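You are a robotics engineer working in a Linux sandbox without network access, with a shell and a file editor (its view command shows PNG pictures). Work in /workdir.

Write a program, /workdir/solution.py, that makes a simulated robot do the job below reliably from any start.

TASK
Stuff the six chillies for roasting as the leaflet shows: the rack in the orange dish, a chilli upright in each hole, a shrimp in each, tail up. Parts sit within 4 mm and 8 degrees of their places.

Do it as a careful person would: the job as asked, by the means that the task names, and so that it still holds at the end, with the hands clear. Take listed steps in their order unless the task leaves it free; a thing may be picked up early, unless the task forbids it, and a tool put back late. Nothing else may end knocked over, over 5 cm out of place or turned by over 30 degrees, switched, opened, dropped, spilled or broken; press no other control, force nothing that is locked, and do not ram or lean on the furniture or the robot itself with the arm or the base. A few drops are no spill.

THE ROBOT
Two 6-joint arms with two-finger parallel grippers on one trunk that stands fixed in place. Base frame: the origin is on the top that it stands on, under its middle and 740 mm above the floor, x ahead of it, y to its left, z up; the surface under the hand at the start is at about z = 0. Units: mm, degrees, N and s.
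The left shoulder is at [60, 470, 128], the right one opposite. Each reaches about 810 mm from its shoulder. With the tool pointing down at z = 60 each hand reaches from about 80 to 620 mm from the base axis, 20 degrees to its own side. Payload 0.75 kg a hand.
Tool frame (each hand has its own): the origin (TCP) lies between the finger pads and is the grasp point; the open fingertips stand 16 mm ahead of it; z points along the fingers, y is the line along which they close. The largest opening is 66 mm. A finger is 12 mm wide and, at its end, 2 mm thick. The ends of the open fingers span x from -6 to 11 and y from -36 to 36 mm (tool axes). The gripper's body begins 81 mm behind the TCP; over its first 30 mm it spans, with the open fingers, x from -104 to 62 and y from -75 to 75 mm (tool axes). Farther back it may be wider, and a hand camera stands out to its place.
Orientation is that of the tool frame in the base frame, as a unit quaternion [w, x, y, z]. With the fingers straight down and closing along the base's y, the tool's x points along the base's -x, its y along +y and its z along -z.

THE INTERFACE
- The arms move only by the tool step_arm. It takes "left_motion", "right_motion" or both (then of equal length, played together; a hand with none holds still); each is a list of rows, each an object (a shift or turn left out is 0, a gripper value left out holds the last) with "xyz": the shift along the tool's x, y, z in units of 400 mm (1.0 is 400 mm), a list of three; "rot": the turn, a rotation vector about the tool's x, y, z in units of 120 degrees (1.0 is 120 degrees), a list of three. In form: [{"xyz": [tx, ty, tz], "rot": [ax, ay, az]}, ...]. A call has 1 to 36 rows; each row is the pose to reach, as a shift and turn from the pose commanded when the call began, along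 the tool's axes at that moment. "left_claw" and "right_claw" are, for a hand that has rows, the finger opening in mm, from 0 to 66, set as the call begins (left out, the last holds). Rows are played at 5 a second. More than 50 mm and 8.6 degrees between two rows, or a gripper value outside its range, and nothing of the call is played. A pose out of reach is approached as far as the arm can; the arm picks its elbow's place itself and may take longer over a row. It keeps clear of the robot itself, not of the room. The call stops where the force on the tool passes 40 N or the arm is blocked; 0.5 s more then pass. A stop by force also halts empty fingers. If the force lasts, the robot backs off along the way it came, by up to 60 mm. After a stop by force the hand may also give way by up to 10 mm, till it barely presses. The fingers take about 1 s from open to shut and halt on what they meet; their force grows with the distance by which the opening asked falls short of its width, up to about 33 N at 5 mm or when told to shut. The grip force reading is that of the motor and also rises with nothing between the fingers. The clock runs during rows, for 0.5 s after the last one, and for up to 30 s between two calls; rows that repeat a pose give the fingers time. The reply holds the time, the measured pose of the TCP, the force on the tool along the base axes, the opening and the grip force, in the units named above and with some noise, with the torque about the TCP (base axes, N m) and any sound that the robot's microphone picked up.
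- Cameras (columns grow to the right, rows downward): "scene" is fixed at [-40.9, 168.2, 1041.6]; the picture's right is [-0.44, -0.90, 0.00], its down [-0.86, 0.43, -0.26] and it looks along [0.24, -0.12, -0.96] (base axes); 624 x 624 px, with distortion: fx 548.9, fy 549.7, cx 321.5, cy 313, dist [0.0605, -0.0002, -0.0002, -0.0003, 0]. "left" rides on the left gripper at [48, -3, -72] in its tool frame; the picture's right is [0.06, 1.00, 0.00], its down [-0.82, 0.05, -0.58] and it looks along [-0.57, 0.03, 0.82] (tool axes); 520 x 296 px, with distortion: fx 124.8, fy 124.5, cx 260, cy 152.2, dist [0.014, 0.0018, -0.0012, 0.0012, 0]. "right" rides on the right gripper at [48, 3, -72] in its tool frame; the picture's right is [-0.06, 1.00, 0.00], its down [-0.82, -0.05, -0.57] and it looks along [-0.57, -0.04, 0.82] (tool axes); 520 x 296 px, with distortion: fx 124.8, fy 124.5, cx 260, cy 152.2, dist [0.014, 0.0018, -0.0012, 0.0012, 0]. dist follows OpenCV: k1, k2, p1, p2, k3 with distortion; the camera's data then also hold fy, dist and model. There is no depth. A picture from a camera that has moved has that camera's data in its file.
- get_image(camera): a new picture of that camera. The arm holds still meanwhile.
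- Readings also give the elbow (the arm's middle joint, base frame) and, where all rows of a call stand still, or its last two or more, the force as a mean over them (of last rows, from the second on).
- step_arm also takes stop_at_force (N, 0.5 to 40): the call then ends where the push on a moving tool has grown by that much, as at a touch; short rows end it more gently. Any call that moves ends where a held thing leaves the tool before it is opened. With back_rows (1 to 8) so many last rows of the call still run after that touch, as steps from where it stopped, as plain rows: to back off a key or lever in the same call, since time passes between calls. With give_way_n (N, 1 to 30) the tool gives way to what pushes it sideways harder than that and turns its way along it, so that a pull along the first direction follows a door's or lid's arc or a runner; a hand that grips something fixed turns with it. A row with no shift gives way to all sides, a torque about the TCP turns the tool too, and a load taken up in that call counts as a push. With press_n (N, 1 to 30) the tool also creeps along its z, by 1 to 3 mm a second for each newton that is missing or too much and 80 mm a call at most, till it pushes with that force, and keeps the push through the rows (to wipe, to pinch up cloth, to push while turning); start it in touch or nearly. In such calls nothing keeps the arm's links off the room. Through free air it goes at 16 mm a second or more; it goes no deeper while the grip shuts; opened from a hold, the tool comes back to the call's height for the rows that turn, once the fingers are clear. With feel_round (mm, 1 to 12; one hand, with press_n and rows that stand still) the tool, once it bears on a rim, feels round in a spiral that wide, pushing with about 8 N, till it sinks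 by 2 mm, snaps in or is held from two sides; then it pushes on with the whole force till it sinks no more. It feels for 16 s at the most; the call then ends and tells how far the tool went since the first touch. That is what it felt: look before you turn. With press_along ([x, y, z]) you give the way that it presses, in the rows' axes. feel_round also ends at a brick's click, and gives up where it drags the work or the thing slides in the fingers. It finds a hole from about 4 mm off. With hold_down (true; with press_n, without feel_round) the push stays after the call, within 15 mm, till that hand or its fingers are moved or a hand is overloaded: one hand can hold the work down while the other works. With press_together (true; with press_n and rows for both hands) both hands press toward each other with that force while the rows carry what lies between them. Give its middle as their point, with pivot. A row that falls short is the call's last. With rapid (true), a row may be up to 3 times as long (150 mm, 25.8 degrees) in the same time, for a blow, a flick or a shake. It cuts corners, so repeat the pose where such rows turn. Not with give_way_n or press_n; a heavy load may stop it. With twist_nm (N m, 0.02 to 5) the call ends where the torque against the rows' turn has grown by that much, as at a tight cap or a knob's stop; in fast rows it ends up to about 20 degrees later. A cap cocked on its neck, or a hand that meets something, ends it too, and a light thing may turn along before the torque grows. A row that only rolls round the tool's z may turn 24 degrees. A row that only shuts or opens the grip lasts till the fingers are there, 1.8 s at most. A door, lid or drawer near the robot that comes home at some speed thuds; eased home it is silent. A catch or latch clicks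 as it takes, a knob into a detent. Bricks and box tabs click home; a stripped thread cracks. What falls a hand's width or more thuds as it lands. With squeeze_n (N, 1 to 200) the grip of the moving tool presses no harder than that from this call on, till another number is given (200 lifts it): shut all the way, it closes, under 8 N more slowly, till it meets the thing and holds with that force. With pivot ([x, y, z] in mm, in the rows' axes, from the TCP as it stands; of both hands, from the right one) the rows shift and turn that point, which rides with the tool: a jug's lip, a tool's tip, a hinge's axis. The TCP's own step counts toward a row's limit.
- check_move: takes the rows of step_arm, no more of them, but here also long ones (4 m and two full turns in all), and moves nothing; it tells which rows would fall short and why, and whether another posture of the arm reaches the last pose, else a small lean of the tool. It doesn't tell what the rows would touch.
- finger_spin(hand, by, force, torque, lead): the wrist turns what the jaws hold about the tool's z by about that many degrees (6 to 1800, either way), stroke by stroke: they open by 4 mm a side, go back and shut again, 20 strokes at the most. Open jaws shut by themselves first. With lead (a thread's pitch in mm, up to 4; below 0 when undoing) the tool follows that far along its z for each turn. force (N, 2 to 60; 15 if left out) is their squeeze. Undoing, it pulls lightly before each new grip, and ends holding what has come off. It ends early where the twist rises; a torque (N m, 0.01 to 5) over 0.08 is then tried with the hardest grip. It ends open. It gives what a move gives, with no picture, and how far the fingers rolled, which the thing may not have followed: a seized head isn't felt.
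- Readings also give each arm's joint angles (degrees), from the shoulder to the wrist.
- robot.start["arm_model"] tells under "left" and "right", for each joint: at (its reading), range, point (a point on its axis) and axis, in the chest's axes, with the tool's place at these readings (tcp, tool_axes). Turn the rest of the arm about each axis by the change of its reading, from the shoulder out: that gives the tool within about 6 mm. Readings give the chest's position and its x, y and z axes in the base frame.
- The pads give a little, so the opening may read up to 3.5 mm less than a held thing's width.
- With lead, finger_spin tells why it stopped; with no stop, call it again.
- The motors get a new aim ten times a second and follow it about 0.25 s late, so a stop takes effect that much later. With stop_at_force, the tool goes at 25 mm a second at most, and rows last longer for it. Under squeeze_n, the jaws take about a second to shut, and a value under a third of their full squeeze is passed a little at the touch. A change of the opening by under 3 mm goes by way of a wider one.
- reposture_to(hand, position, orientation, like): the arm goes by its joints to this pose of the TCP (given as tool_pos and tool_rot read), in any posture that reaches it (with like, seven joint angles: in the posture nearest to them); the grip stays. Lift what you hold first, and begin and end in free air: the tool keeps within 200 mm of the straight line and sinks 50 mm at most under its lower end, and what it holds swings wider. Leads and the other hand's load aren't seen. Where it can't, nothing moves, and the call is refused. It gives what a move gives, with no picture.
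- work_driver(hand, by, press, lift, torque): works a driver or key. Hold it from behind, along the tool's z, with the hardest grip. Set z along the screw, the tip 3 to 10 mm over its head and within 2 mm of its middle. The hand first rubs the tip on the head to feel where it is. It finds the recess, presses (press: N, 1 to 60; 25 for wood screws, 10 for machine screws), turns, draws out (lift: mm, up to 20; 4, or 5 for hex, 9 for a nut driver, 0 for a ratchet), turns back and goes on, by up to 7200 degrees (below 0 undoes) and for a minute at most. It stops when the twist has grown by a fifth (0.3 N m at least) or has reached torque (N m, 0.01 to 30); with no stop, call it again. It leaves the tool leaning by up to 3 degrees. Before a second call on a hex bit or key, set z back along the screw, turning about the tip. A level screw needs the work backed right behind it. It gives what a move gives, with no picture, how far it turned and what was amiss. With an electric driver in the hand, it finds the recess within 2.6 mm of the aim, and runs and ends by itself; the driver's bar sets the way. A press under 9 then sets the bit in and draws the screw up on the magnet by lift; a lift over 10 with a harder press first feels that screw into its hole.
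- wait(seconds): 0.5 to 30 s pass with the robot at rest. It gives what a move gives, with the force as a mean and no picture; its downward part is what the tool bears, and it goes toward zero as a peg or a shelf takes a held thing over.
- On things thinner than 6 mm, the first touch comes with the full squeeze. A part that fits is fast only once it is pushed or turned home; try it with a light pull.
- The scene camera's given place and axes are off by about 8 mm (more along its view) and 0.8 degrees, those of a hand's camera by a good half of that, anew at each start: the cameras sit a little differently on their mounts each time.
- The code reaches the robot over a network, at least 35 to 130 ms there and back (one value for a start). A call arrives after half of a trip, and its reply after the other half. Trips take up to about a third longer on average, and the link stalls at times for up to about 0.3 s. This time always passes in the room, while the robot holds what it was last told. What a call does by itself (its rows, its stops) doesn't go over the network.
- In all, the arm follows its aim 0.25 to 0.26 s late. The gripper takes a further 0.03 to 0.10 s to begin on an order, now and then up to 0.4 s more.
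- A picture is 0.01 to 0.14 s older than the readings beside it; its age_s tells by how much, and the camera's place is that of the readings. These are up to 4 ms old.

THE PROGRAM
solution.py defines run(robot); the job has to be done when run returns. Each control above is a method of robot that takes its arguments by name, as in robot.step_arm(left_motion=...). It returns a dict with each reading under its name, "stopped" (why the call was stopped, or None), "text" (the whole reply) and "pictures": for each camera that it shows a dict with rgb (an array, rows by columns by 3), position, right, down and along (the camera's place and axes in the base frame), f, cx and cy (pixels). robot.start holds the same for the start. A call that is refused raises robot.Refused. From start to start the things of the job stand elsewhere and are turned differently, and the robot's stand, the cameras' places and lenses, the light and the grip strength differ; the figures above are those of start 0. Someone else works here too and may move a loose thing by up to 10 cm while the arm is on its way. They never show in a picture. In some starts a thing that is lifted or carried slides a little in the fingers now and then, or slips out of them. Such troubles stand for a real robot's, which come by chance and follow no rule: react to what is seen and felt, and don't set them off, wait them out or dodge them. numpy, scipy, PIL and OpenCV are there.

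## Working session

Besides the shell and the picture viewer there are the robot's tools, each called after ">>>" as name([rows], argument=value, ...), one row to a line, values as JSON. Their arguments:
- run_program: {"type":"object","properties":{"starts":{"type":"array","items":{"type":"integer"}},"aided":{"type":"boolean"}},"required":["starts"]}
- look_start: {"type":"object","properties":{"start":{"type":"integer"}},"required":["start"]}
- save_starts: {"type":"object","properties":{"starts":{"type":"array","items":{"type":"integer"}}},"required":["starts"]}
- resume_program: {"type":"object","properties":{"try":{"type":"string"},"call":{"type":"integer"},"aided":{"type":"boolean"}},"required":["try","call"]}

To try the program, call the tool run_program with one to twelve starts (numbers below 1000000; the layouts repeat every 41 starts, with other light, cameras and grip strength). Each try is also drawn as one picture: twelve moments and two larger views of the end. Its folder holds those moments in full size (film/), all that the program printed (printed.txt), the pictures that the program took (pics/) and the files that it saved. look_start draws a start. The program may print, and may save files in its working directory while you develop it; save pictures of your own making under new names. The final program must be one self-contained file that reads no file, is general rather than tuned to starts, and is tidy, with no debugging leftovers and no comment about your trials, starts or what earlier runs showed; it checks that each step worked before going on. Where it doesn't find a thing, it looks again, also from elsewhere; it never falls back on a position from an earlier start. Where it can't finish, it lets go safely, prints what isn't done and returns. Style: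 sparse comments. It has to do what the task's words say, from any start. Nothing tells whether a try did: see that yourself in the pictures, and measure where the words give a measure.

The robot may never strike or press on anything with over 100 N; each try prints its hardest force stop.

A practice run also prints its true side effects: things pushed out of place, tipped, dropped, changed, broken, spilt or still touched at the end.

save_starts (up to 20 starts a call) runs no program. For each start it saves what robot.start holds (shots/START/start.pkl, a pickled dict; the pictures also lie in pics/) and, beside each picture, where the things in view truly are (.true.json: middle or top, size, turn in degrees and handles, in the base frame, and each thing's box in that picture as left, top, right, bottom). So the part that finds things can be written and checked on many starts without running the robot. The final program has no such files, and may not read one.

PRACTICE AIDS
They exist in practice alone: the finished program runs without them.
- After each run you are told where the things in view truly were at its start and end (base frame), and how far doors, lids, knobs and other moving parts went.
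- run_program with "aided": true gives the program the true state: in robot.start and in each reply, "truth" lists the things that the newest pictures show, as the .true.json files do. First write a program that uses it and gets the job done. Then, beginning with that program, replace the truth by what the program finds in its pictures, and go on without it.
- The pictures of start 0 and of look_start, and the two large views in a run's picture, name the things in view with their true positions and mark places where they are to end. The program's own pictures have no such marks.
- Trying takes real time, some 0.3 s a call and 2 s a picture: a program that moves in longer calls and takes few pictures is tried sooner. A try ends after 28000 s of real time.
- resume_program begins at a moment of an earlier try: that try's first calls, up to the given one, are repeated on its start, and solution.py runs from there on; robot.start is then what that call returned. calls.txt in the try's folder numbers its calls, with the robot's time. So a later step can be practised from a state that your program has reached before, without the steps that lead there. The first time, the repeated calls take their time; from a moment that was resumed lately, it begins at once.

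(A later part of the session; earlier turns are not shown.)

```bash
cd /workdir; cat src/shapes.py src/vision.py
```

```text
# ------------------------------------------------------------------ shapes

LENGTH, MOUTH, BORE = 72.0, 16.0, 13.7


class Shape:
    """Rings strung along a line in the x-z plane; `radii` lie in that plane and `widths` across it."""

    def __init__(self, x, z, radii, widths, bore=None):
        self.centres, self.radii, self.bore = np.c_[x, 0 * x, z], radii, bore
        self.stretch = np.c_[np.ones(len(x)), widths / radii, np.ones(len(x))]
        step = np.gradient(self.centres, axis=0)
        self.along, self.slope = unit(step), np.gradient(np.maximum(radii, widths)) / np.linalg.norm(step, axis=1)
        self.balls = np.c_[self.centres, np.maximum(radii, widths)][1:-1:3]
        if bore:
            self.balls = np.vstack([self.balls[:-1], np.c_[self.ring(-1, 8, radii[-1] - 3)[:, 0] - [0, 0, 4], np.full(8, 4.5)]])

    def flanks(self, eye):
        """Where lines of sight graze the body: points and outward normals."""
        d = (eye - self.centres) / self.stretch
        ahead = (d * self.along).sum(1)
        across = d - ahead[:, None] * self.along + 1e-9
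        c = (self.radii + self.slope * ahead) / np.linalg.norm(across, axis=1)
        u, s = unit(across), np.sqrt(np.maximum(1 - c * c, 0))
        out = []
        for side in (1, -1):
            radial = c[:, None] * u + side * s[:, None] * np.cross(self.along, u)
            normal = unit((radial - self.slope[:, None] * self.along) / self.stretch)
            out.append(np.stack([self.centres + self.radii[:, None] * radial * self.stretch, normal], 1)[s > 0.3])
        return np.vstack(out)

    def ring(self, k, n, radius=None):
        a = 2 * np.pi * (np.arange(n) + 0.5) / n
        radial = np.cos(a)[:, None] * np.cross([0, 1, 0], self.along[k]) + np.sin(a)[:, None] * [0, 1, 0]
        return np.stack([self.centres[k] + (radius or self.radii[k]) * radial * self.stretch[k], unit(radial / self.stretch[k])], 1)

    def end(self, k, n, eye):
        """The part of an end's rim that lies on the outline."""
        ring, out = self.ring(k, n), self.along[k] * (1 if k else -1)
        sight = unit(eye - ring[:, 0])
        side, facing = ((ring[:, 1] - self.slope[k] * self.along[k]) * sight).sum(1), sight @ out
        normal = unit(np.abs(facing)[:, None] * ring[:, 1] + np.abs(side)[:, None] * out + 1e-9)
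        return np.stack([ring[:, 0], normal], 1)[side * facing < 0]

    def outline(self, eye):
        """Edges as points and directions, and which of them lie inside a bright rim."""
        open_end = self.bore and unit(eye - self.centres[-1])[2] > 0.25
        surface = np.vstack([self.flanks(eye), self.end(0, 8, eye), self.end(-1, 28 if self.bore else 6, eye)])
        edges = np.stack([surface[:, 0], unit(np.cross(eye - surface[:, 0], surface[:, 1]))], 1)
        if not self.bore:
            edges = edges[~shaded(eye, edges[:, 0], np.c_[self.centres, self.radii - 1.5], both_ways=True)]
        elif open_end:
            edges = np.vstack([edges[edges[:, 0, 2] < LENGTH - 1], circle(self.centres[-1], self.bore, 30) * [[1], [-1]]])
        return edges, (edges[:, 0, 2] > LENGTH - 1) & bool(open_end)


def chilli_shape(radii=(1.1, 3.1, 6.4, 9.3, 12.2, 14.9, 16.9, MOUTH), bore=BORE, start=1.0):
    z = np.linspace(start, LENGTH, 22)
    radii = np.interp(z, (0, 3.5, 10, 20, 30, 45, 60, LENGTH), radii)
    return Shape(0 * z, z, radii, radii, bore)


def shrimp_shape(radii=(6, 7.9, 8.6, 8.6, 8.2, 7, 5.7, 3.9, 3.2, 2), widths=(4.2, 5.3, 6), line=(36.0, 24.3, 90.0, 93.1, 0.9)):
    straight, bend, sweep, length, start = line
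    s = np.linspace(start, length, 33)
    a = np.clip((s - straight) / bend, 0, np.radians(sweep))
    rest = s - straight - a * bend
    x, z = bend * (1 - np.cos(a)) + rest * np.sin(a), straight + bend * np.sin(a) + rest * np.cos(a)
    knots, s = (0, 5, 14, 25, 37, 50, 62, 73, 82, 94), np.linspace(0, 94, 33)
    return Shape(x, z, np.interp(s, knots, radii), np.interp(s, knots, [*radii[:7], *widths]))


Fit = namedtuple("Fit", "T count quality")


def fit(outline, guess, pivot, spread, sights, colour=None, search=True):
    """Lay an outline on pictures, turning and shifting it about the frame `pivot` within `spread`.

    `sights` pairs each view with a test for hidden points; `colour` is one that fills the outline."""
    spread, local, z = np.asarray(spread, float), inv(pivot) @ guess, np.zeros(6)

    def traces(z):
        T = pivot @ twist(z * spread) @ local
        for view, hidden in sights:
            edges, rim = outline(apply(inv(T), view.C[:3, 3]))
            pts, px, normal = view.trace(edges, inv(view.C) @ T)
            ok = view.clear(px, 2) & (pts[:, 2] > 0.4 * np.linalg.norm(pts, axis=1)) & ~hidden(view.C[:3, 3], apply(T, edges[:, 0]))
            if ok.any():
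                yield view, edges[ok], rim[ok], pts[ok], px[ok], normal[ok]

    def filling(view, rim, pts, px, normal):
        if colour is None:
            return 0.0
        inward = normal * view.focal[0] / pts[:, 2:]
        contrast = sum(np.sign(mm) * sample(view.likeness[colour], px + mm * inward) for mm in (-5, -2, 2, 5))
        return 0.5 * contrast[..., ~rim].sum(-1) * len(rim) / max(np.sum(~rim), 20)

    def score(Z):
        turns = Rotation.from_rotvec(Z[:, :3] * spread[:3], degrees=True).as_matrix().transpose(0, 2, 1)
        total = np.zeros(len(Z))
        for view, edges, rim, pts, _, normal in seen:
            px = view.pixels(apply(pivot, apply(local, edges[:, 0]) @ turns + (Z[:, 3:] * spread[3:])[:, None]))
            total += view.edge_strength(px, normal).sum(1) + filling(view, rim, pts, px, normal)
        return total / 2

    if search:
        seen = list(traces(z))
        z = best_of_draws(score, 1.3 * np.eye(6), rounds=5, draws=200)
    for reach in (3, 3, 2, 2, 1.5):
        H, g, count, merit = np.eye(6), -z, 0, 0.0
        centre = apply(pivot, z[3:] * spread[3:])
        for view, _, rim, pts, px, normal in traces(z):
            grey = view.redness if colour == "orange" else view.glow
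            offset, contrast = np.where(rim, find_edges(grey, px, normal, reach), find_edges(view.soft, px, normal, reach))
            moves = np.c_[turn_columns(view.C, pivot[:3, :3].T, centre), shift_columns(view.C) @ pivot[:3, :3]]
            slopes = view.slopes(pts, normal)
            J = -slopes @ moves * spread
            weight = (contrast > 0.07) / (1 + (4 * offset / reach) ** 2)
            H, g, count = H + J.T @ (J * weight[:, None]), g + J.T @ (weight * offset), count + len(px)
            met = np.sum((contrast > 0.07) & (np.abs(offset) < np.maximum(0.9, 0.6 * np.linalg.norm(slopes[:, 3:], axis=1))))
            share = 0 if colour is None else min(np.sum(~rim) / 20, 1)
            merit += (1 - share / 2) * met + 0.7 * filling(view, rim, pts, px, normal)
        z = z + np.linalg.solve(H, g)
    return Fit(pivot @ twist(z * spread) @ local, count, merit / max(count, 1))


# ---------------------------------------------------------------- pictures

def sample(image, px):
    flat = np.asarray(px, np.float32).reshape(-1, 2)
    grid = np.zeros((len(flat) // 512 + 1, 512, 2), np.float32)
    grid.reshape(-1, 2)[:len(flat)] = flat
    out = cv2.remap(image, grid, None, cv2.INTER_LINEAR, borderMode=cv2.BORDER_REPLICATE)
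    return out.reshape((-1,) + image.shape[2:])[:len(flat)].reshape(np.shape(px)[:-1] + image.shape[2:])


def ramp(value, low, high):
    return np.clip((value - low) / (high - low), 0, 1)


def disc(size):
    return cv2.getStructuringElement(cv2.MORPH_ELLIPSE, (size, size))


def structure(image):
    scale = 8 * (60 + image.mean(axis=2, keepdims=True))
    gx, gy = cv2.Sobel(image, -1, 1, 0) / scale, cv2.Sobel(image, -1, 0, 1) / scale
    return np.dstack([(gx * gx).sum(2), 2 * (gx * gy).sum(2), (gy * gy).sum(2)])


def find_edges(image, px, normal, reach):
    """Offset along each normal of the clearest edge nearby, and its contrast. In a grey image, only rises count."""
    s = np.arange(-reach - 1.5, reach + 1.51, 0.5)
    side = normal[:, ::-1] * [1, -1]
    line = px[:, None] + s[None, :, None] * normal[:, None]
    profile = sum(sample(image, line + k * side[:, None]) for k in (-1, 0, 1)) / 3
    step = profile[:, 4:] - profile[:, :-4]
    if image.ndim == 2:
        g = np.maximum(step, 0)
    else:
        g = np.linalg.norm(step, axis=2) / (60 + profile.mean(axis=(1, 2)))[:, None]
    s = s[3:-3]
    before, here, after = g[:, :-2], g[:, 1:-1], g[:, 2:]
    score = np.sqrt(here) * ((here >= before) & (here > after)) * np.exp(-0.5 * (s / reach) ** 2)
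    rows, k = np.arange(len(px)), score.argmax(axis=1)
    a, b, c = before[rows, k], here[rows, k], after[rows, k]
    offset = s[k] + 0.25 * np.clip((c - a) / np.maximum(2 * b - a - c, 1e-6), -1, 1)
    return offset, b * (score[rows, k] > 0)


def best_of_draws(score, cov, rounds=6, draws=300):
    """Cross-entropy search for the highest score, round zero."""
    rng = np.random.default_rng(0)
    values, vectors = np.linalg.eigh(cov)
    root = vectors * np.sqrt(np.maximum(values, 0))
    mean, spread = np.zeros(len(cov)), np.eye(len(cov))
    for k in range(rounds):
        Z = mean + rng.standard_normal((draws * (1 if k else 3), len(cov))) @ np.linalg.cholesky(spread).T
        Z[0] = mean
        elite = Z[np.argsort(0.15 * (Z * Z).sum(1) - score(Z @ root.T))[:draws // 12]]
        mean, spread = elite.mean(0), 1.2 * np.cov(elite.T) + 0.002 * np.eye(len(cov))
    return root @ elite[0]


def untwisted(pts, twists):
    """Camera-frame points as they are seen after each of these camera motions."""
    return (pts[None] - twists[:, None, 3:]) @ Rotation.from_rotvec(twists[:, :3], degrees=True).as_matrix()


class View:
    """A picture from a hand's camera, whose pose is C."""

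    def __init__(self, arm, pic):
        self.arm, self.opening = arm, arm.opening
        self.rgb = np.asarray(pic["rgb"], np.float32)
        self.soft = cv2.GaussianBlur(self.rgb, (0, 0), 0.6)
        self.size = np.array(self.rgb.shape[1::-1])
        self.focal = np.array([pic["f"], pic.get("fy", pic["f"])], float)
        self.centre = np.array([pic["cx"], pic["cy"]], float)
        self.dist = np.asarray(pic.get("dist", np.zeros(5)), float)
        axes = Rotation.from_matrix(np.array([pic["right"], pic["down"], pic["along"]], float).T).as_matrix()
        self.q = arm.chain.nearest(pose(axes, pic["position"]) @ inv(MOUNTS[arm.side]), arm.q)
        self.C = arm.camera(self.q, arm.error)[0]
        self.mask_fingers()

    def from_hand(self):
        """The same picture, with the tool's frame for the world's."""
        view = copy(self)
        view.C = self.arm.mount
        return view

    def project(self, pts):
        z = np.maximum(pts[..., 2], 0.3 * np.hypot(pts[..., 0], pts[..., 1]) + 1e-6)
        x, y = pts[..., 0] / z, pts[..., 1] / z
        k1, k2, p1, p2, k3 = self.dist
        r2 = x * x + y * y
        k = 1 + r2 * (k1 + r2 * (k2 + r2 * k3))
        u = x * k + 2 * p1 * x * y + p2 * (r2 + 2 * x * x)
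        v = y * k + p1 * (r2 + 2 * y * y) + 2 * p2 * x * y
        return np.stack([u, v], -1) * self.focal + self.centre

    def pixels(self, pts):
        return self.project(apply(inv(self.C), pts))

    def clear(self, px, margin=3):
        inside = np.all((px >= margin) & (px <= self.size - 1 - margin), axis=-1)
        return inside & (sample(self.fingers, px) < 0.5)

    def mask_fingers(self):
        mask, to_camera = np.zeros(self.rgb.shape[:2], np.float32), inv(self.arm.mount)
        for s in (1, -1):
            corners = np.array([[-22.8, 6.1, -44], [-0.7, 0, 16], [9.5, 0, 16], [19.5, 22, -34]])
            back, b, a, d = self.project(apply(to_camera, (corners + [0, self.opening / 2, 0]) * [1, s, 1]))
            outline = [b, a, d, d + [s * 400, 0], [d[0] + s * 400, 400], b + 3 * (back - b)]
            cv2.fillPoly(mask, [np.round(outline).astype(np.int32)], 1)
        mask[255:] = 1
        self.fingers = cv2.dilate(mask, np.ones((5, 5)))

    def trace(self, edges, to_camera):
        """Edge points in the camera's frame, their pixels, and the edges' normals in the picture."""
        pts = apply(to_camera, edges[:, 0])
        px = self.project(pts)
        along = unit(self.project(pts + 0.5 * edges[:, 1] @ to_camera[:3, :3].T) - px + 1e-9)
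        return pts, px, along[:, ::-1] * [1, -1]

    def slopes(self, pts, normal):
        """Pixels along each normal per unit of the camera's motion."""
        n = normal * self.focal / pts[:, 2:]
        a = np.c_[n, -(n * pts[:, :2]).sum(1) / pts[:, 2]]
        return np.c_[np.radians(np.cross(a, pts)), -a]

    @cached_property
    def gradients(self):
        return structure(cv2.GaussianBlur(self.rgb, (0, 0), 1.2)) * (1 - self.fingers[..., None])

    def edge_strength(self, px, normal):
        terms = np.stack([normal[..., 0] ** 2, normal[..., 0] * normal[..., 1], normal[..., 1] ** 2], -1)
        strength = np.sqrt(np.maximum((sample(self.gradients, px) * terms).sum(-1), 0))
        return np.minimum(strength / 0.07, 1) * np.all((px >= 0) & (px < self.size), axis=-1)

    @cached_property
    def colours(self):
        """Redness, yellowness and brightness, as logarithms, against those of the wooden top."""
        r, g, b = np.log(self.soft + 8).transpose(2, 0, 1)
        tones = np.dstack([r - g, g - b, g])
        some = tones[::3, ::3][self.fingers[::3, ::3] == 0]
        wood = some[(np.abs(some[:, 0] - 0.35) < 0.2) & (some[:, 1] > 0.42) & (some[:, 1] < 1.0) & (some[:, 2] > 4)]
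        return tones - (np.median(wood, axis=0) if len(wood) > 100 else np.float32([0.34, 0.55, 4.9]))

    @cached_property
    def glow(self):
        return 0.04 * np.sqrt(self.soft[..., 0] + self.soft[..., 1])

    @cached_property
    def redness(self):
        return 0.3 * np.tanh((self.colours[..., 0] - 0.6 * self.colours[..., 1]) / 0.4)

    @cached_property
    def likeness(self):
        red, yellow, light = self.colours.transpose(2, 0, 1)
        pale = ramp(-yellow, 0.14, 0.3) * ramp(-red, 0.07, 0.15) * ramp(light, -0.9, -0.6)
        skin = ramp(yellow, 0.15, 0.4) * ramp(-np.abs(red + 0.1), -0.42, -0.32) * (1 - self.fingers)
        blotches = np.maximum(cv2.morphologyEx(light, cv2.MORPH_BLACKHAT, disc(15)), 2 * cv2.morphologyEx(light, cv2.MORPH_TOPHAT, disc(7)))
        skin = np.maximum(skin, ramp(blotches, 0.5, 0.8) * cv2.dilate(skin, disc(15)))
        return {"orange": ramp(red, 0.2, 0.45), "pale": pale, "white": pale * ramp(light, 0.1, 0.3),
                "green": ramp(-red, 0.25, 0.4) * ramp(yellow, 0.0, 0.3),
                "yellow": cv2.morphologyEx(skin, cv2.MORPH_CLOSE, disc(5)),
                "red": ramp(red, 0.08, 0.22),
                "flesh": ramp(-np.abs(red + 0.11), -0.15, -0.08) * ramp(-np.abs(yellow + 0.24), -0.19, -0.12),
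                "brown": ramp(-yellow, 0.03, 0.13) * ramp(-light, 0.02, 0.16) * ramp(-np.abs(red - 0.05), -0.22, -0.12)}

    def scan(self, stencils, edges, z, cell, turns, low, high, apart):
        """Slide and turn colour stencils and an outline over a level plane. Gives (score, x, y, yaw), best first."""
        xs, ys = np.arange(low[0], high[0], cell), np.arange(low[1], high[1], cell)
        pts = apply(inv(self.C), np.dstack([*np.meshgrid(xs, ys), np.full((len(ys), len(xs)), z)]))
        px, distance = self.project(pts), np.linalg.norm(pts, axis=2)
        seen = self.clear(px, 1) & (pts[..., 2] > 0.35 * distance) & (self.C[2, 3] - z > 0.45 * distance)
        if seen.sum() < 50:
            return []
        rows, columns = ndimage.find_objects(seen.astype(int))[0]
        xs, ys, px, seen = xs[columns], ys[rows], px[rows, columns], seen[rows, columns]
        xx, xy, yy = structure(sample(self.soft, px)).transpose(2, 0, 1)
        size = np.hypot(xx - yy, xy) + 1e-9
        weight = np.minimum(np.sqrt(size) / 0.06, 1) / size * seen
        lines = [cv2.GaussianBlur(part * weight, (0, 0), 0.8) for part in (xx - yy, xy)]
        colours = [sample(self.likeness[colour], px) * seen for colour in stencils]
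        n = len(next(iter(stencils.values())))
        scores = []
        for yaw in turns:
            turn = cv2.getRotationMatrix2D((n // 2, n // 2), -yaw, 1)
            kernels = [cv2.warpAffine(stencil, turn, (n, n)) for stencil in stencils.values()] + [*np.zeros((2, n, n), np.float32)]
            turned = edges @ rot([0, 0, yaw]).T
            j, i = (np.round(turned[:, 0, :2] / cell).astype(int) + n // 2).T
            c, s = turned[:, 1, :2].T
            np.add.at(kernels[-2], (i, j), (s * s - c * c) / len(edges))
            np.add.at(kernels[-1], (i, j), -2 * s * c / len(edges))
            parts = [cv2.filter2D(m, -1, k, borderType=cv2.BORDER_CONSTANT) for m, k in zip(colours + lines, kernels)]
            scores.append(np.sqrt(np.maximum(sum(parts[:-2]), 0) * np.maximum(sum(parts[-2:]), 0)))
        best, yaws = np.max(scores, axis=0), np.asarray(turns)[np.argmax(scores, axis=0)]
        peaks = np.argwhere((best == ndimage.maximum_filter(best, int(apart / cell))) & (best > 0.1))
        return sorted(((float(best[i, j]), xs[j], ys[i], float(yaws[i, j])) for i, j in peaks), reverse=True)


def stencil_grid(radius, cell):
    v = np.arange(-int(radius / cell), int(radius / cell) + 1) * cell
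    return np.meshgrid(v, v)


def balanced(inside, outside, weight=1.0):
    return (weight * (inside / inside.sum() - outside / outside.sum())).astype(np.float32)


def segment(a, b, spacing=6.0):
    a, b = np.asarray(a, float), np.asarray(b, float)
    n = max(2, int(np.linalg.norm(b - a) / spacing))
    pts = a + (b - a) * ((np.arange(n) + 0.5) / n)[:, None]
    return np.stack([pts, np.tile(unit(b - a), (n, 1))], 1)


def circle(centre, radius, n=18):
    a = 2 * np.pi * (np.arange(n) + 0.5) / n
    c, s = np.cos(a), np.sin(a)
    return np.stack([np.asarray(centre, float) + radius * np.c_[c, s, 0 * a], np.c_[-s, c, 0 * a]], 1)


def rectangle(half_x, half_y, z, corner, skip=0.0, spacing=6.0):
    """Anticlockwise, without the corners and without the middles of the short sides."""
    x, y = half_x - corner, half_y - corner
    half = np.vstack([segment([half_x, -y, z], [half_x, -skip, z], spacing), segment([half_x, skip, z], [half_x, y, z], spacing),
                      segment([x, half_y, z], [-x, half_y, z], spacing)])
    return np.vstack([half, half * [-1, -1, 1]])


def finger_edges(opening):
    tip, heel, back, outer = np.array([[9.5, 0, 16], [-0.7, 0, 16], [-22.8, 6.1, -44], [17.4, 17.8, -24]]) + [0, opening / 2, 0]
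    one = np.vstack([segment(tip, heel, 1.7)[1:-1], segment(heel, back, 2.7)[1:-1], segment(outer, tip, 2.3)[1:-1]])
    return np.vstack([one, one * [[1, -1, 1], [-1, 1, -1]]])
```

```bash
cd /workdir; cat src/arm.py src/plan.py dev/hooks.py
```

```text
# -------------------------------------------------------------------- arms

ROW_MM, ROW_DEG = 42.0, 7.5


class Lag:
    """How far each joint rests from its command: sag and friction, learnt on the way."""

    def __init__(self):
        self.gain = np.array([[0, 0, 0.15, 0], [0, -0.13, 0.25, 0.08], [0, -0.13, 0.22, 0.07],
                              [0, -0.7, 0.15, 0], [0, -0.5, 0.18, 0], [0, 0, 0.22, 0]], float)
        spread = np.array([[0.2, 0, 0.08, 0], [0.3, 0.05, 0.15, 0.03], [0.3, 0.05, 0.15, 0.03],
                           [0.3, 0.4, 0.08, 0], [0.3, 0.4, 0.08, 0], [0.3, 0, 0.1, 0]])
        self.cov = np.array([np.diag(s ** 2) for s in spread])

    @staticmethod
    def terms(load, way):
        return np.stack([np.ones(6), load, way, way * np.abs(load)], 1)

    def predict(self, load, way):
        return (self.terms(load, way) * self.gain).sum(1)

    def learn(self, load, way, seen, moved):
        f = self.terms(load, way)
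        self.cov[:, 0, 0] += 0.04 ** 2
        stuck = (seen - self.predict(load, way)) * way > 0
        for j in np.flatnonzero(moved | stuck):
            k = self.cov[j] @ f[j] / (f[j] @ self.cov[j] @ f[j] + 0.15 ** 2)
            self.gain[j] += k * np.clip(seen[j] - f[j] @ self.gain[j], -0.8, 0.8)
            self.cov[j] -= np.outer(k, f[j] @ self.cov[j])


MOUNTS = {"left": pose(rot([-28.08, -26.41, 83.61]), [47.5, -2.85, -71.05]),
          "right": pose(rot([-26.85, -28.52, 90.22]), [47.45, 2.75, -71.75])}

# What the readings don't know: joint zeros, the foot's place and tilt, flex, the camera's seat.
ZEROS, FOOT, TILT, FLEX, SEAT = slice(0, 6), slice(6, 9), slice(9, 11), slice(11, 15), slice(15, 21)
ERROR_SPREAD = np.array([1.5, 1, 1, 4, 1.5, 3.5, 3, 3, 1.2, 0.4, 0.4, 0.04, 0.06, 0.35, 0.35, 0.3, 0.3, 0.3, 3, 3, 6])


def twist(x):
    return pose(rot(x[:3]), x[3:6])


def turn_columns(C, ways, points):
    """The camera's motion, in its own axes, per degree of turn about these lines."""
    return np.vstack([(ways @ C[:3, :3]).T, np.radians(np.cross(ways, C[:3, 3] - points) @ C[:3, :3]).T])


def shift_columns(C):
    return np.vstack([np.zeros((3, 3)), C[:3, :3].T])


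class Arm:
    """Joint angles are the motors' readings; poses are true ones, as far as `error` is known."""

    def __init__(self, robot, side):
        self.robot, self.side, self.chain = robot, side, Chain(side)
        self.error = np.zeros(21)
        self.lag = Lag()
        self.held, self.load = None, 0.0
        self.take(robot.start)
        self.forget_command()

    def take(self, reply):
        side = self.side
        self.reply = reply
        read = pose(Rotation.from_quat(np.roll(reply[side + "_tool_rot"], -1)).as_matrix(), reply[side + "_tool_pos"])
        self.q = self.chain.nearest(read, np.delete(reply[side + "_joint angles"], 2))
        self.opening, self.squeeze = reply[side + "_opening"], reply[side + "_finger_force"]
        self.force = np.array(reply[side + "_force"])

    def forget_command(self):
        self.way = np.zeros(6)
        self.command = self.chain.forward(self.q + self.lag.predict(self.chain.weight(self.q, self.load), self.way))

    def foot(self, error):
        R, ground = rot(np.r_[error[TILT], 0]), self.chain.shoulder * [1, 1, 0]
        return pose(R, ground + error[FOOT] - R @ ground)

    def bent(self, q, error):
        return q + error[ZEROS] + np.r_[0, error[FLEX], 0] * self.chain.weight(q)

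    def tool(self, q, error=None):
        error = self.error if error is None else error
        return self.foot(error) @ self.chain.forward(self.bent(q, error))

    @property
    def T(self):
        return self.tool(self.q)

    @property
    def mount(self):
        return MOUNTS[self.side] @ twist(self.error[SEAT])

    def camera(self, q, error):
        """The camera's pose, and how it moves with each entry of `error`."""
        C = self.tool(q, error) @ MOUNTS[self.side] @ twist(error[SEAT])
        F = self.foot(error)
        ways, points = self.chain.axes(self.bent(q, error))
        joints = turn_columns(C, ways @ F[:3, :3].T, apply(F, points))
        tilt = turn_columns(C, np.eye(3)[:2], self.chain.shoulder * [1, 1, 0])
        return C, np.hstack([joints, shift_columns(C), tilt, (joints * self.chain.weight(q))[:, 1:5], np.eye(6)])

    def solve(self, T, margin=6.0):
        """Readings that give this pose, with the wrist bent the usual way; None if there are none."""
        q = self.chain.solve(inv(self.foot(self.error)) @ T)
        if q is None:
            return None
        q = 2 * q - self.bent(q, self.error)
        return q if np.all(q > LIMITS[:, 0] + margin) and np.all(q < LIMITS[:, 1] - margin) else None

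    def play(self, poses, **options):
        rows = []
        for P in poses:
            D = inv(self.command) @ P
            rows.append({"xyz": (D[:3, 3] / 400).tolist(), "rot": (rotvec(D[:3, :3]) / 120).tolist()})
        self.take(self.robot.step_arm(**{self.side + "_motion": rows}, **options))
        self.command = poses[-1]
        if self.reply["stopped"]:
            self.forget_command()
        return not self.reply["stopped"]

    def follow(self, path, free=True, rest=1, **options):
        """Go through these joint angles, leading each joint by its lag. False if the arm was stopped."""
        begin, last, way = self.q, self.q, self.way
        before, poses = self.chain.nearest(self.command, self.q), []
        for q in path:
            going = np.abs(q - last) > 0.06
            way, last = np.where(going, np.sign(q - last), way), np.where(going, q, last)
            aim = q + self.lag.predict(self.chain.weight(q, self.load), way)
            if len(path) == 1 and np.abs(q - begin).max() < 2:
                onward = np.where(way == self.way, before + 1.2 * (q - begin), aim)
                aim = np.where(going, onward, before)
            poses += self.rows_between(before, aim)
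            before = aim
        poses += poses[-1:] * rest
        for i in range(0, len(poses), 36):
            if not self.play(poses[i:i + 36], **options):
                return False
        self.way = way
        if free:
            self.lag.learn(self.chain.weight(self.q, self.load), way, before - self.q, (self.q - begin) * way > 0.1)
        return True

    def rows_between(self, a, b):
        n = max(1, int(np.ceil(np.abs(b - a).max() / 9)))
        while True:
            poses = [self.chain.forward(a + (b - a) * i / n) for i in range(n + 1)]
            worst = np.max([np.divide(gap(A, B), (ROW_MM, ROW_DEG)) for A, B in zip(poses, poses[1:])])
            if worst <= 1:
                return poses[1:]
            n = max(n + 1, int(n * worst))

    def line(self, T, step=15.0, start=None):
        """Joint angles along a straight line to T; None if a part of it is out of reach."""
        start = self.T if start is None else start
        mm, deg = gap(start, T)
        n = int(max(1, np.ceil(mm / step), np.ceil(deg / 6)))
        path = [self.solve(blend(start, T, (i + 1) / n), 1.0) for i in range(n)]
        return None if any(q is None for q in path) else path

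    def settle(self, T, within=1.5, point=(0, 0, 0)):
        """Close in on a pose, judged at a point of the tool. The outer joints, which stick least, make up small misses."""
        def miss():
            now = self.T
            return np.r_[apply(T, point) - apply(now, point), rotvec(T[:3, :3] @ now[:3, :3].T)]

        for slack in (1, 1, 1.2, 1.6, 2, 2.4):
            mm, deg = np.linalg.norm(miss().reshape(2, 3), axis=1)
            if mm < slack * within and deg < slack * 1.5 or mm > 2.5 and self.force @ unit(miss()[:3]) < -12:
                break
            ways, points = self.chain.axes(self.q)
            J = np.vstack([np.radians(np.cross(ways, apply(self.T, point) - points)).T, ways.T])
            J = J * ([1, 1, 1, 1, 1, 1] if mm > 4 or deg > 1.5 else [0, 0, 1, 1, 1, 1])
            if not self.follow([self.q + np.linalg.solve(J.T @ J + 0.05 * np.eye(6), J.T @ miss())]):
                return False
        return True

    def grip(self, opening, squeeze=200, rows=4):
        self.play([self.command] * rows, squeeze_n=squeeze, **{self.side + "_claw": opening})
        return self.opening


# ---------------------------------------------------------------- planning

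def pad(depth):
    """The middle of the finger pads, this far from their tips, in the tool's frame."""
    return np.array([4.4 - 0.085 * depth, 0, 16 - depth])


def tool_at(axes, point, depth):
    return pose(axes, point - axes @ pad(depth))


def side_grips(hold, T, leans):
    """Poses of the tool, in a lying part's frame, with the fingers leaning toward its lower end."""
    H = T @ hold.frame
    across = hold.aside * unit(np.cross(UP, H[:3, 2]))
    return {(way, side, lean): inv(T) @ tool_at(tool_axes(bearing(-way * H[:3, 2]), way * lean), H[:3, 3] + side * across, hold.depth)
            for way in (1, -1) for side in ((1, -1) if hold.aside else (0,)) for lean in leans}


def top_grips(hold):
    """Leans and poses of the tool, in a standing part's frame."""
    return [(lean, tool_at(tool_axes(head, lean), hold.frame[:3, 3], hold.depth)) for head in (0, 180) for lean in hold.leans]


def backed(T, mm):
    return shifted(T, -mm * T[:3, 2])


def clearance(arm, room, q, balls):
    return room.gaps(arm_balls(arm, q, balls)).min()


def strain(q):
    """Zero in easy postures, growing toward a straight wrist, a straight elbow and the joints' ends."""
    near = [35 - q[4], q[4] - 108, 45 - q[2], abs(q[3]) - 120, abs(q[5]) - 150]
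    return float((np.maximum(near, 0) ** 2).sum() / 60)


def ease(arm, room, poses, opening, jump=50):
    """How well the arm takes the worst of these poses: zero at best, minus infinity where it can't."""
    worst, balls, last = 0.0, hand_balls(opening), None
    for T in poses:
        q = arm.solve(T)
        if q is None or (last is not None and np.abs(q - last).max() > jump):
            return -np.inf
        gaps = room.gaps(arm_balls(arm, q, balls))
        fingers, body = gaps[:FINGERS].min(), gaps[FINGERS:].min()
        if fingers < 1 or body < 4:
            return -np.inf
        worst, last = min(worst, 2 * min(fingers - 5, 0) + min(body - 15, 0) - strain(q)), q
    return worst


STRIDE = np.array([9, 9, 8, 4, 4, 2.0])  # roughly the hand's travel in mm for a degree of each joint


def grown_route(seeds, is_clear, rounds=300):
    """Grow two random trees toward each other; each node is kept as the way to it from its root."""
    rng, trees = np.random.default_rng(0), [list(ways) for ways in seeds]
    ends = [tree[0][0] for tree in trees]
    low = np.maximum(np.min(ends, axis=0) - 40, [-170, -95, 25, -170, 20, -170])
    high = np.minimum(np.max(ends, axis=0) + 40, [170, 60, 165, 170, 120, 170])

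    def extend(tree, target, steps):
        way = min(tree, key=lambda way: np.abs(way[-1] - target) @ STRIDE)
        for _ in range(steps):
            share = min(1, 120 / (np.abs(target - way[-1]) @ STRIDE + 1e-9))
            q = way[-1] + share * (target - way[-1])
            if not is_clear(way[-1], q):
                break
            way = way + [q]
            tree.append(way)
            if share == 1:
                return way, True
        return way, False

    for k in range(rounds):
        one, _ = extend(trees[k % 2], rng.uniform(low, high), 3)
        other, met = extend(trees[1 - k % 2], one[-1], 30)
        if met:
            route = other + one[-2::-1] if k % 2 else one + other[-2::-1]
            kept = [0]
            while kept[-1] < len(route) - 1:
                later = range(len(route) - 1, kept[-1], -1)
                kept.append(next((i for i in later if is_clear(route[kept[-1]], route[i])), kept[-1] + 1))
            return [route[i] for i in kept]
    return None


def find_route(arm, room, goal, balls):
    """Joint angles to pass on the way to `goal`; None if no way is clear."""
    start = arm.q
    ends = [(arm.chain.forward(q)[:3, 3], clearance(arm, room, q, balls) - 2) for q in (start, goal)]

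    def lifted(q, by):
        higher = arm.solve(shifted(arm.tool(q), by * UP), 2.0)
        return q if higher is None else higher

    def leg_is_clear(need, a, b):
        """Near its ends a route makes do with the room that they have, and it dips no lower than they lie."""
        n = int(np.ceil(np.abs(b - a) @ STRIDE / 25))
        for i in range(n):
            q = a + (b - a) * (i + 0.5) / n
            here = arm.chain.forward(q)[:3, 3]
            wanted = min(need, *(free + 0.2 * np.linalg.norm(here - end) for end, free in ends))
            if here[2] < min(100, *(end[2] - 5 for end, _ in ends)) or clearance(arm, room, q, balls) < wanted:
                return False
        return True

    routes = [[start, goal]]
    for by in (30, 70, 120):
        a, b = lifted(start, by), lifted(goal, by)
        routes += [[start, lifted((start + goal) / 2, by), goal], [start, a, b, goal], [start, a, lifted((a + b) / 2, by), b, goal]]
    for need in (20, 10):
        is_clear = partial(leg_is_clear, need)
        route = next((route for route in routes if all(map(is_clear, route, route[1:]))), None)
        if route is None:
            seeds = [[[q]] + [[q, lifted(q, by)] for by in (30, 70) if is_clear(q, lifted(q, by))] for q in (start, goal)]
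            route = grown_route(seeds, is_clear)
        if route is not None:
            return route[1:]
    return None


def gaze(arm, room, balls, target, distance, head, toward=0.0, slant=0.0, tip=0.0):
    """Joint angles that put `target` high in the picture, or `tip` degrees lower, as near to the wish as the arm allows."""
    away = unit((target - arm.chain.shoulder) * [1, 1, 0])
    wish = np.tan(np.radians(slant)) * heading(toward) - UP
    options = [(2 * abs(out) + 2 * abs(1 - scale) + abs(turn) / 60, out, scale, turn)
               for out in (0, 0.2, -0.2, 0.4, -0.4, 0.7, 1.0) for scale in (1, 0.85, 1.15, 0.7, 1.4) for turn in (0, 30, -30, 60, -60, 180)]
    for _, out, scale, turn in sorted(options):
        z = unit(wish + out * away)
        y = unit(np.cross(z, heading(head + turn)))
        R = np.c_[np.cross(y, z), y, z] @ rot([0, tip, 0])
        q = arm.solve(pose(R, target - scale * distance * z - R @ [56, 0, -72]), 8.0)
        if q is not None and strain(q) < 3 and clearance(arm, room, q, balls) > 25:
            return q
    return None

# ---- dev hooks
import pickle, time, traceback
np.set_printoptions(precision=1, suppress=True, linewidth=220)
LIMIT=2200; LOG=[]; TR=[]; STATE={'truth':None,'t':0,'depth':0}
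TN={'dish':'roasting dish','rack':'chilli rack','chilli board':'chilli board','shrimp board':'shrimp board'}
def note(*a):
    TR.append(f"{len(LOG)-1:4d} {STATE['t']:5.0f}s "+' '*STATE['depth']+' '.join(str(x) for x in a))
def strip(d):
    d=dict(d)
    if d.get('pictures'): d['pictures']={k:{a:b for a,b in p.items() if a!='rgb'} for k,p in d['pictures'].items()}
    return d
class Rec:
    def __init__(s,r): s.r=r; s.start=r.start; s.Refused=r.Refused; LOG.append(('start',None,strip(r.start)))
    def __getattr__(s,n):
        def f(**k):
            if len(LOG)>LIMIT: raise RuntimeError('call limit')
            try: d=getattr(s.r,n)(**k)
            except s.Refused as e:
                LOG.append((n,k,{'refused':str(e)})); note('REFUSED',n,e); raise
            LOG.append((n,k,strip(d))); STATE['t']=d.get('t',STATE['t'])
            if n=='get_image': STATE['truth']=d.get('truth')
            if d.get('stopped'): note('STOPPED',d['stopped'])
            for line in d['text'].split('\n'):
                if any(w in line for w in('sound','heard','thud','short','click')) and n!='check_move': note('TEXT',line[:200])
            return d
        return f
def show(x):
    if isinstance(x,Arm): return x.side
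    if isinstance(x,Part): return f'<{x.kind.name} {x.hole} {(x.kind.centre(x.T) if isinstance(x.kind,Food) else x.T[:3,3])}>'
    if isinstance(x,(Food,Rack)): return x.name
    if isinstance(x,Plan): return f'Plan({x.score:.0f},{show(x.arm)},{show(x.part)}'+(',wall' if getattr(x.how,'aside',0) else '')+')'
    if isinstance(x,Fit): return f'Fit(n{x.count},q{x.quality:.2f})'
    if isinstance(x,(bool,int,str,type(None),np.bool_)): return str(x)
    if isinstance(x,float): return f'{x:.2f}'
    if isinstance(x,np.ndarray): return str(x) if x.ndim==1 else f'@{x[:3,3]}'
    return '_'
def traced(cls,name,before=True,after=None):
    if not hasattr(cls,name): return
    f=getattr(cls,name)
    def g(self,*a,**k):
        if before: note(name,*[show(x) for x in a])
        STATE['depth']+=1; t0=time.process_time()
        try: r=f(self,*a,**k)
        except Setback as e:
            note('SETBACK in',name,e); raise
        finally: STATE['depth']-=1
        if after: after(self,r,time.process_time()-t0,*a)
        return r
    setattr(cls,name,g)
def true_centre(part): return apply(part.T,(0,0,36) if part.kind is CHILLI else (18,0,32))
def versus(part):
    if part.kind is RACK: ts=[t for t in STATE['truth'] or [] if t['name']==TN['rack']]; c=apply(part.T,[0,0,35])
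    else: ts=[t for t in STATE['truth'] or [] if part.kind.name in t['name'] and t['name'][0] in 'hw']; c=true_centre(part)
    if not ts: return f'{c}'
    t=min(ts,key=lambda t:np.linalg.norm(c-t['centre']))
    return f"{c} err {c-t['centre']} tilt {angle(part.T[:3,2],UP):.1f}/{t['tilt']} yaw {bearing(part.T[:3,0]):.0f}/{t['yaw']}"
SNAPS={}
def carrier_name(J,p):
    c=p.carrier
    for a in J.arms:
        if a.held is p: return a.side
    return c.args[0] if isinstance(c,partial) else None
def hold_index(p): return None if p.hold is None else -1 if p.hold is p.kind.top else p.kind.sides.index(p.hold)
def state_of(J):
    W=J.world
    return dict(x=W.x.copy(),P=W.P.copy(),stance=dict(W.stance),fallen=J.fallen,known=set(W.known),leaflet=J.leaflet.copy(),charted=J.charted,seated=J.seated,doubted=set(J.doubted),
        arms=[(a.q.copy(),a.opening,a in J.parked,a.command.copy(),a.way.copy(),a.lag.gain.copy(),a.lag.cov.copy(),a.load) for a in J.arms],
        parts=[('tab' if p.kind is TAB else p.kind.name,p.hole,p.local.copy(),carrier_name(J,p),hold_index(p)) for p in J.parts],truth=STATE['truth'],
        done=[(p.kind.name,p.hole) for p in J.kept if p in J.parts],drift=J.drift.copy(),aims=J.aims.copy(),unchecked=set(J.unchecked))
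def load_state(J,s):
    W=J.world; W.keep(s['x'].copy(),s['P'].astype(float)); W.stance=dict(s['stance']) if 'stance' in s else {n:pose(None,[0,0,h]) for n,h in s['height'].items()}; J.fallen=s.get('fallen',False); W.known=set(s['known'])
    J.leaflet,J.charted,J.seated,J.doubted,J.unchecked=s['leaflet'],s['charted'],s['seated'],set(s['doubted']),set(s['unchecked'])
    K={'tab':TAB,'rack':RACK,'chilli':CHILLI,'shrimp':SHRIMP}; J.drift,J.aims=s.get('drift',pose()),s.get('aims',np.zeros((6,2)))
    for a,(q,o,p,c,w,g,cov,load) in zip(J.arms,s['arms']):
        a.q,a.opening,a.command,a.way,a.lag.gain,a.lag.cov,a.load=q,o,c,w,g.copy(),cov.copy(),load
        if p: J.parked.add(a)
    for kn,hole,local,car,hi in s['parts']:
        arm=next((a for a in J.arms if a.side==car),None)
        p=Part(K[kn],(lambda a=arm:a.T) if arm else J.carrier(car),pose()); p.local=local; p.hole=hole; J.parts.append(p)
        p.hold=None if hi is None else p.kind.top if hi==-1 else p.kind.sides[hi]
        if arm: arm.held=p
        if (kn,hole) in s['done']: J.kept.add(p)
    J.truth=s['truth']
def snap(J,view):
    s=state_of(J); s['P']=s['P'].astype('f4'); s['view']=(view.arm.side,view.q.copy(),view.C.copy(),set(view.shown)); SNAPS[len(LOG)-1]=s
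MARKS={}
def after_look(J,view,dt,arm):
    snap(J,view)
    o=[]
    for n in sorted(view.shown):
        t=[t for t in STATE['truth'] or [] if t['name']==TN[n]]; x=J.world.x[SPOTS[n]]
        o.append(n[:2]+(str(np.r_[x[:2]-t[0]['centre'][:2],wrap(x[2]-t[0]['yaw'],180)]) if t else ''))
    note('look',arm.side,arm.T[:3,3],*o,'DOUBT' if J.doubted else '',*J.doubted,f'{dt:.1f}s')

def truth_of(J,hole,T=None):
    T=T or STATE['truth']
    if not T: return ''
    r=[t for t in T if t['name']=='chilli rack']
    if r: STATE['rack']=r[0]
    rack=STATE['rack']; a=np.radians(rack['yaw']); X=np.array([np.cos(a),np.sin(a)]); X*=np.sign(-X[1]); Y=np.array([-X[1],X[0]])
    s=1 if hole<3 else -1; H=np.array(rack['centre'][:2])+HOLES[hole][0]*X+HOLES[hole][1]*Y; o=''
    for t in T:
        c=np.array(t['centre'])
        if t['name'][0]=='h' and np.linalg.norm(c[:2]-H)<12: o+=f" C t{t['tilt']} z{c[2]:.0f}"
    for t in T:
        c=np.array(t['centre']); w=np.radians(t['yaw'])
        if t['name'][0]=='w' and np.linalg.norm(c[:2]-20*np.array([np.cos(w),np.sin(w)])-H)<20:
            spin=(t['yaw']-np.degrees(np.arctan2(*(s*Y)[::-1]))+180)%360-180
            o+=f" | S t{t['tilt']} spin{spin:.0f} out{(c[:2]-H)@Y*s-18:.1f} sd{(c[:2]-H)@X:.1f} z{c[2]:.0f}"
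    return o

def est(J,hole):
    c,s=J.standing(CHILLI,hole),J.standing(SHRIMP,hole)
    if c is None: return 'empty'
    o=f"C{J.posture(c)[0][:2]}"
    if s: R=inv(c.T)@s.T; o+=f" S{J.posture(s)[0]} c{J.posture(s)[1]} r{rotvec(R[:3,:3])[1]:.1f} h{R[:3,3]-[0,0,33.5]}"
    return o
def rk():
    T=STATE['truth'] or []; r,d=[next((t for t in T if t['name']==n),None) for n in('chilli rack','roasting dish')]
    return f"R{r['centre'][0]-d['centre'][0]:.0f},{r['centre'][1]-d['centre'][1]:.0f},{(r['yaw']-d['yaw']+90)%180-90:.0f}" if r and d else 'R?'
def hook():
    def marked(name):
        f=getattr(Job,name)
        def g(J,*a):
            MARKS[len(LOG)-1]=state_of(J); return f(J,*a)
        setattr(Job,name,g)
    for n in 'fetch inspect nestle straighten seat_rack'.split(): marked(n)
    for n in 'survey locate search lift_rack bring_rack lower_rack seat_rack fetch lay_down deliver stand inspect regrip straighten nudge_rack nestle release lift_out fill recover close_on withdraw lose set_down set_right audit peer confirm'.split(): traced(Job,n)
    traced(Job,'look',False,after_look)
    traced(Job,'admit',False,lambda J,r,dt,v,n: r and note('admit',n,J.world.x[SPOTS[n]],f'{dt:.1f}s'))
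    for n in 'plan_rack plan_fetch plan_regrip plan_rest'.split(): traced(Job,n,False,lambda J,r,dt,*a,n=n:note(n,show(r),f'{dt:.1f}s'))
    traced(Job,'is_crooked',False,lambda J,r,dt,p,*a:p.kind is SHRIMP and note('crooked',p.hole,p.kind.name,r,*J.posture(p)))
    traced(Job,'best_stop',False,lambda J,r,dt,*a: J.holder() and note('best_stop',r))
    global fit
    real_fit=fit
    def fit(outline,guess,*a,**k):
        r=real_fit(outline,guess,*a,**k); STATE.setdefault('fits',[]).append(f'n{r.count},q{r.quality:.2f},{gap(r.T,guess)[0]:.0f}mm,{gap(r.T,guess)[1]:.0f}d'); return r
    def fits(): return ' '.join(STATE.pop('fits',[]))
    traced(Job,'measure_held',False,lambda J,r,dt,*v: note('held',r,versus(v[0].arm.held),fits()))
    traced(Job,'review',False,lambda J,r,dt,v,food,*a: note('review',food.name,J.count(food),*([versus(a[0])] if a and a[0] is not None else []),fits(),f'{dt:.1f}s'))
    def mis(J,r,dt):
        T=STATE['truth'] or []; a,b=[next((t['centre'][:2] for t in T if t['name']==TN[n]),[np.nan]*2) for n in('rack','dish')]
        note('misfit',show(float(r)),J.world.x[SPOTS['rack']]-J.world.x[SPOTS['dish']],'true',np.subtract(a,b),fits()); note('#misfit',show(float(r)),rk())
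    traced(Job,'rack_misfit',False,mis)
    def insp(J,r,dt,hole):
        note('fits',fits()); note('#insp',hole,rk(),truth_of(J,hole),'||',est(J,hole),'aim',J.aims[hole])
        for food in(CHILLI,SHRIMP):
            p=J.standing(food,hole)
            if p: note('stands',food.name,versus(p),'posture',*J.posture(p))
    traced(Job,'inspect',False,insp)
    traced(Job,'reach',False,lambda J,r,dt,arm,T,*a: note('reach',T[:3,3],'miss',r,'F',np.array(arm.reply[arm.side+'_force']),'o',arm.opening))
    traced(Job,'travel',False,lambda J,r,dt,arm,q: note('travel',arm.side,q.round(),f'{dt:.1f}s'))
    traced(Arm,'grip',False,lambda A,r,dt,*a: note('grip',*a,'->',r))
hook()
real_run=run
def run(robot):
    try: real_run(Rec(robot))
    except Exception: print(traceback.format_exc()[-1200:]); note(traceback.format_exc())
    finally:
        pickle.dump(LOG,open('log.pkl','wb')); pickle.dump(SNAPS,open('snaps.pkl','wb')); pickle.dump(MARKS,open('marks.pkl','wb')); open('trace.txt','w').write('\n'.join(TR)+'\n')
        print('calls',len(LOG),'t',STATE['t'])
```

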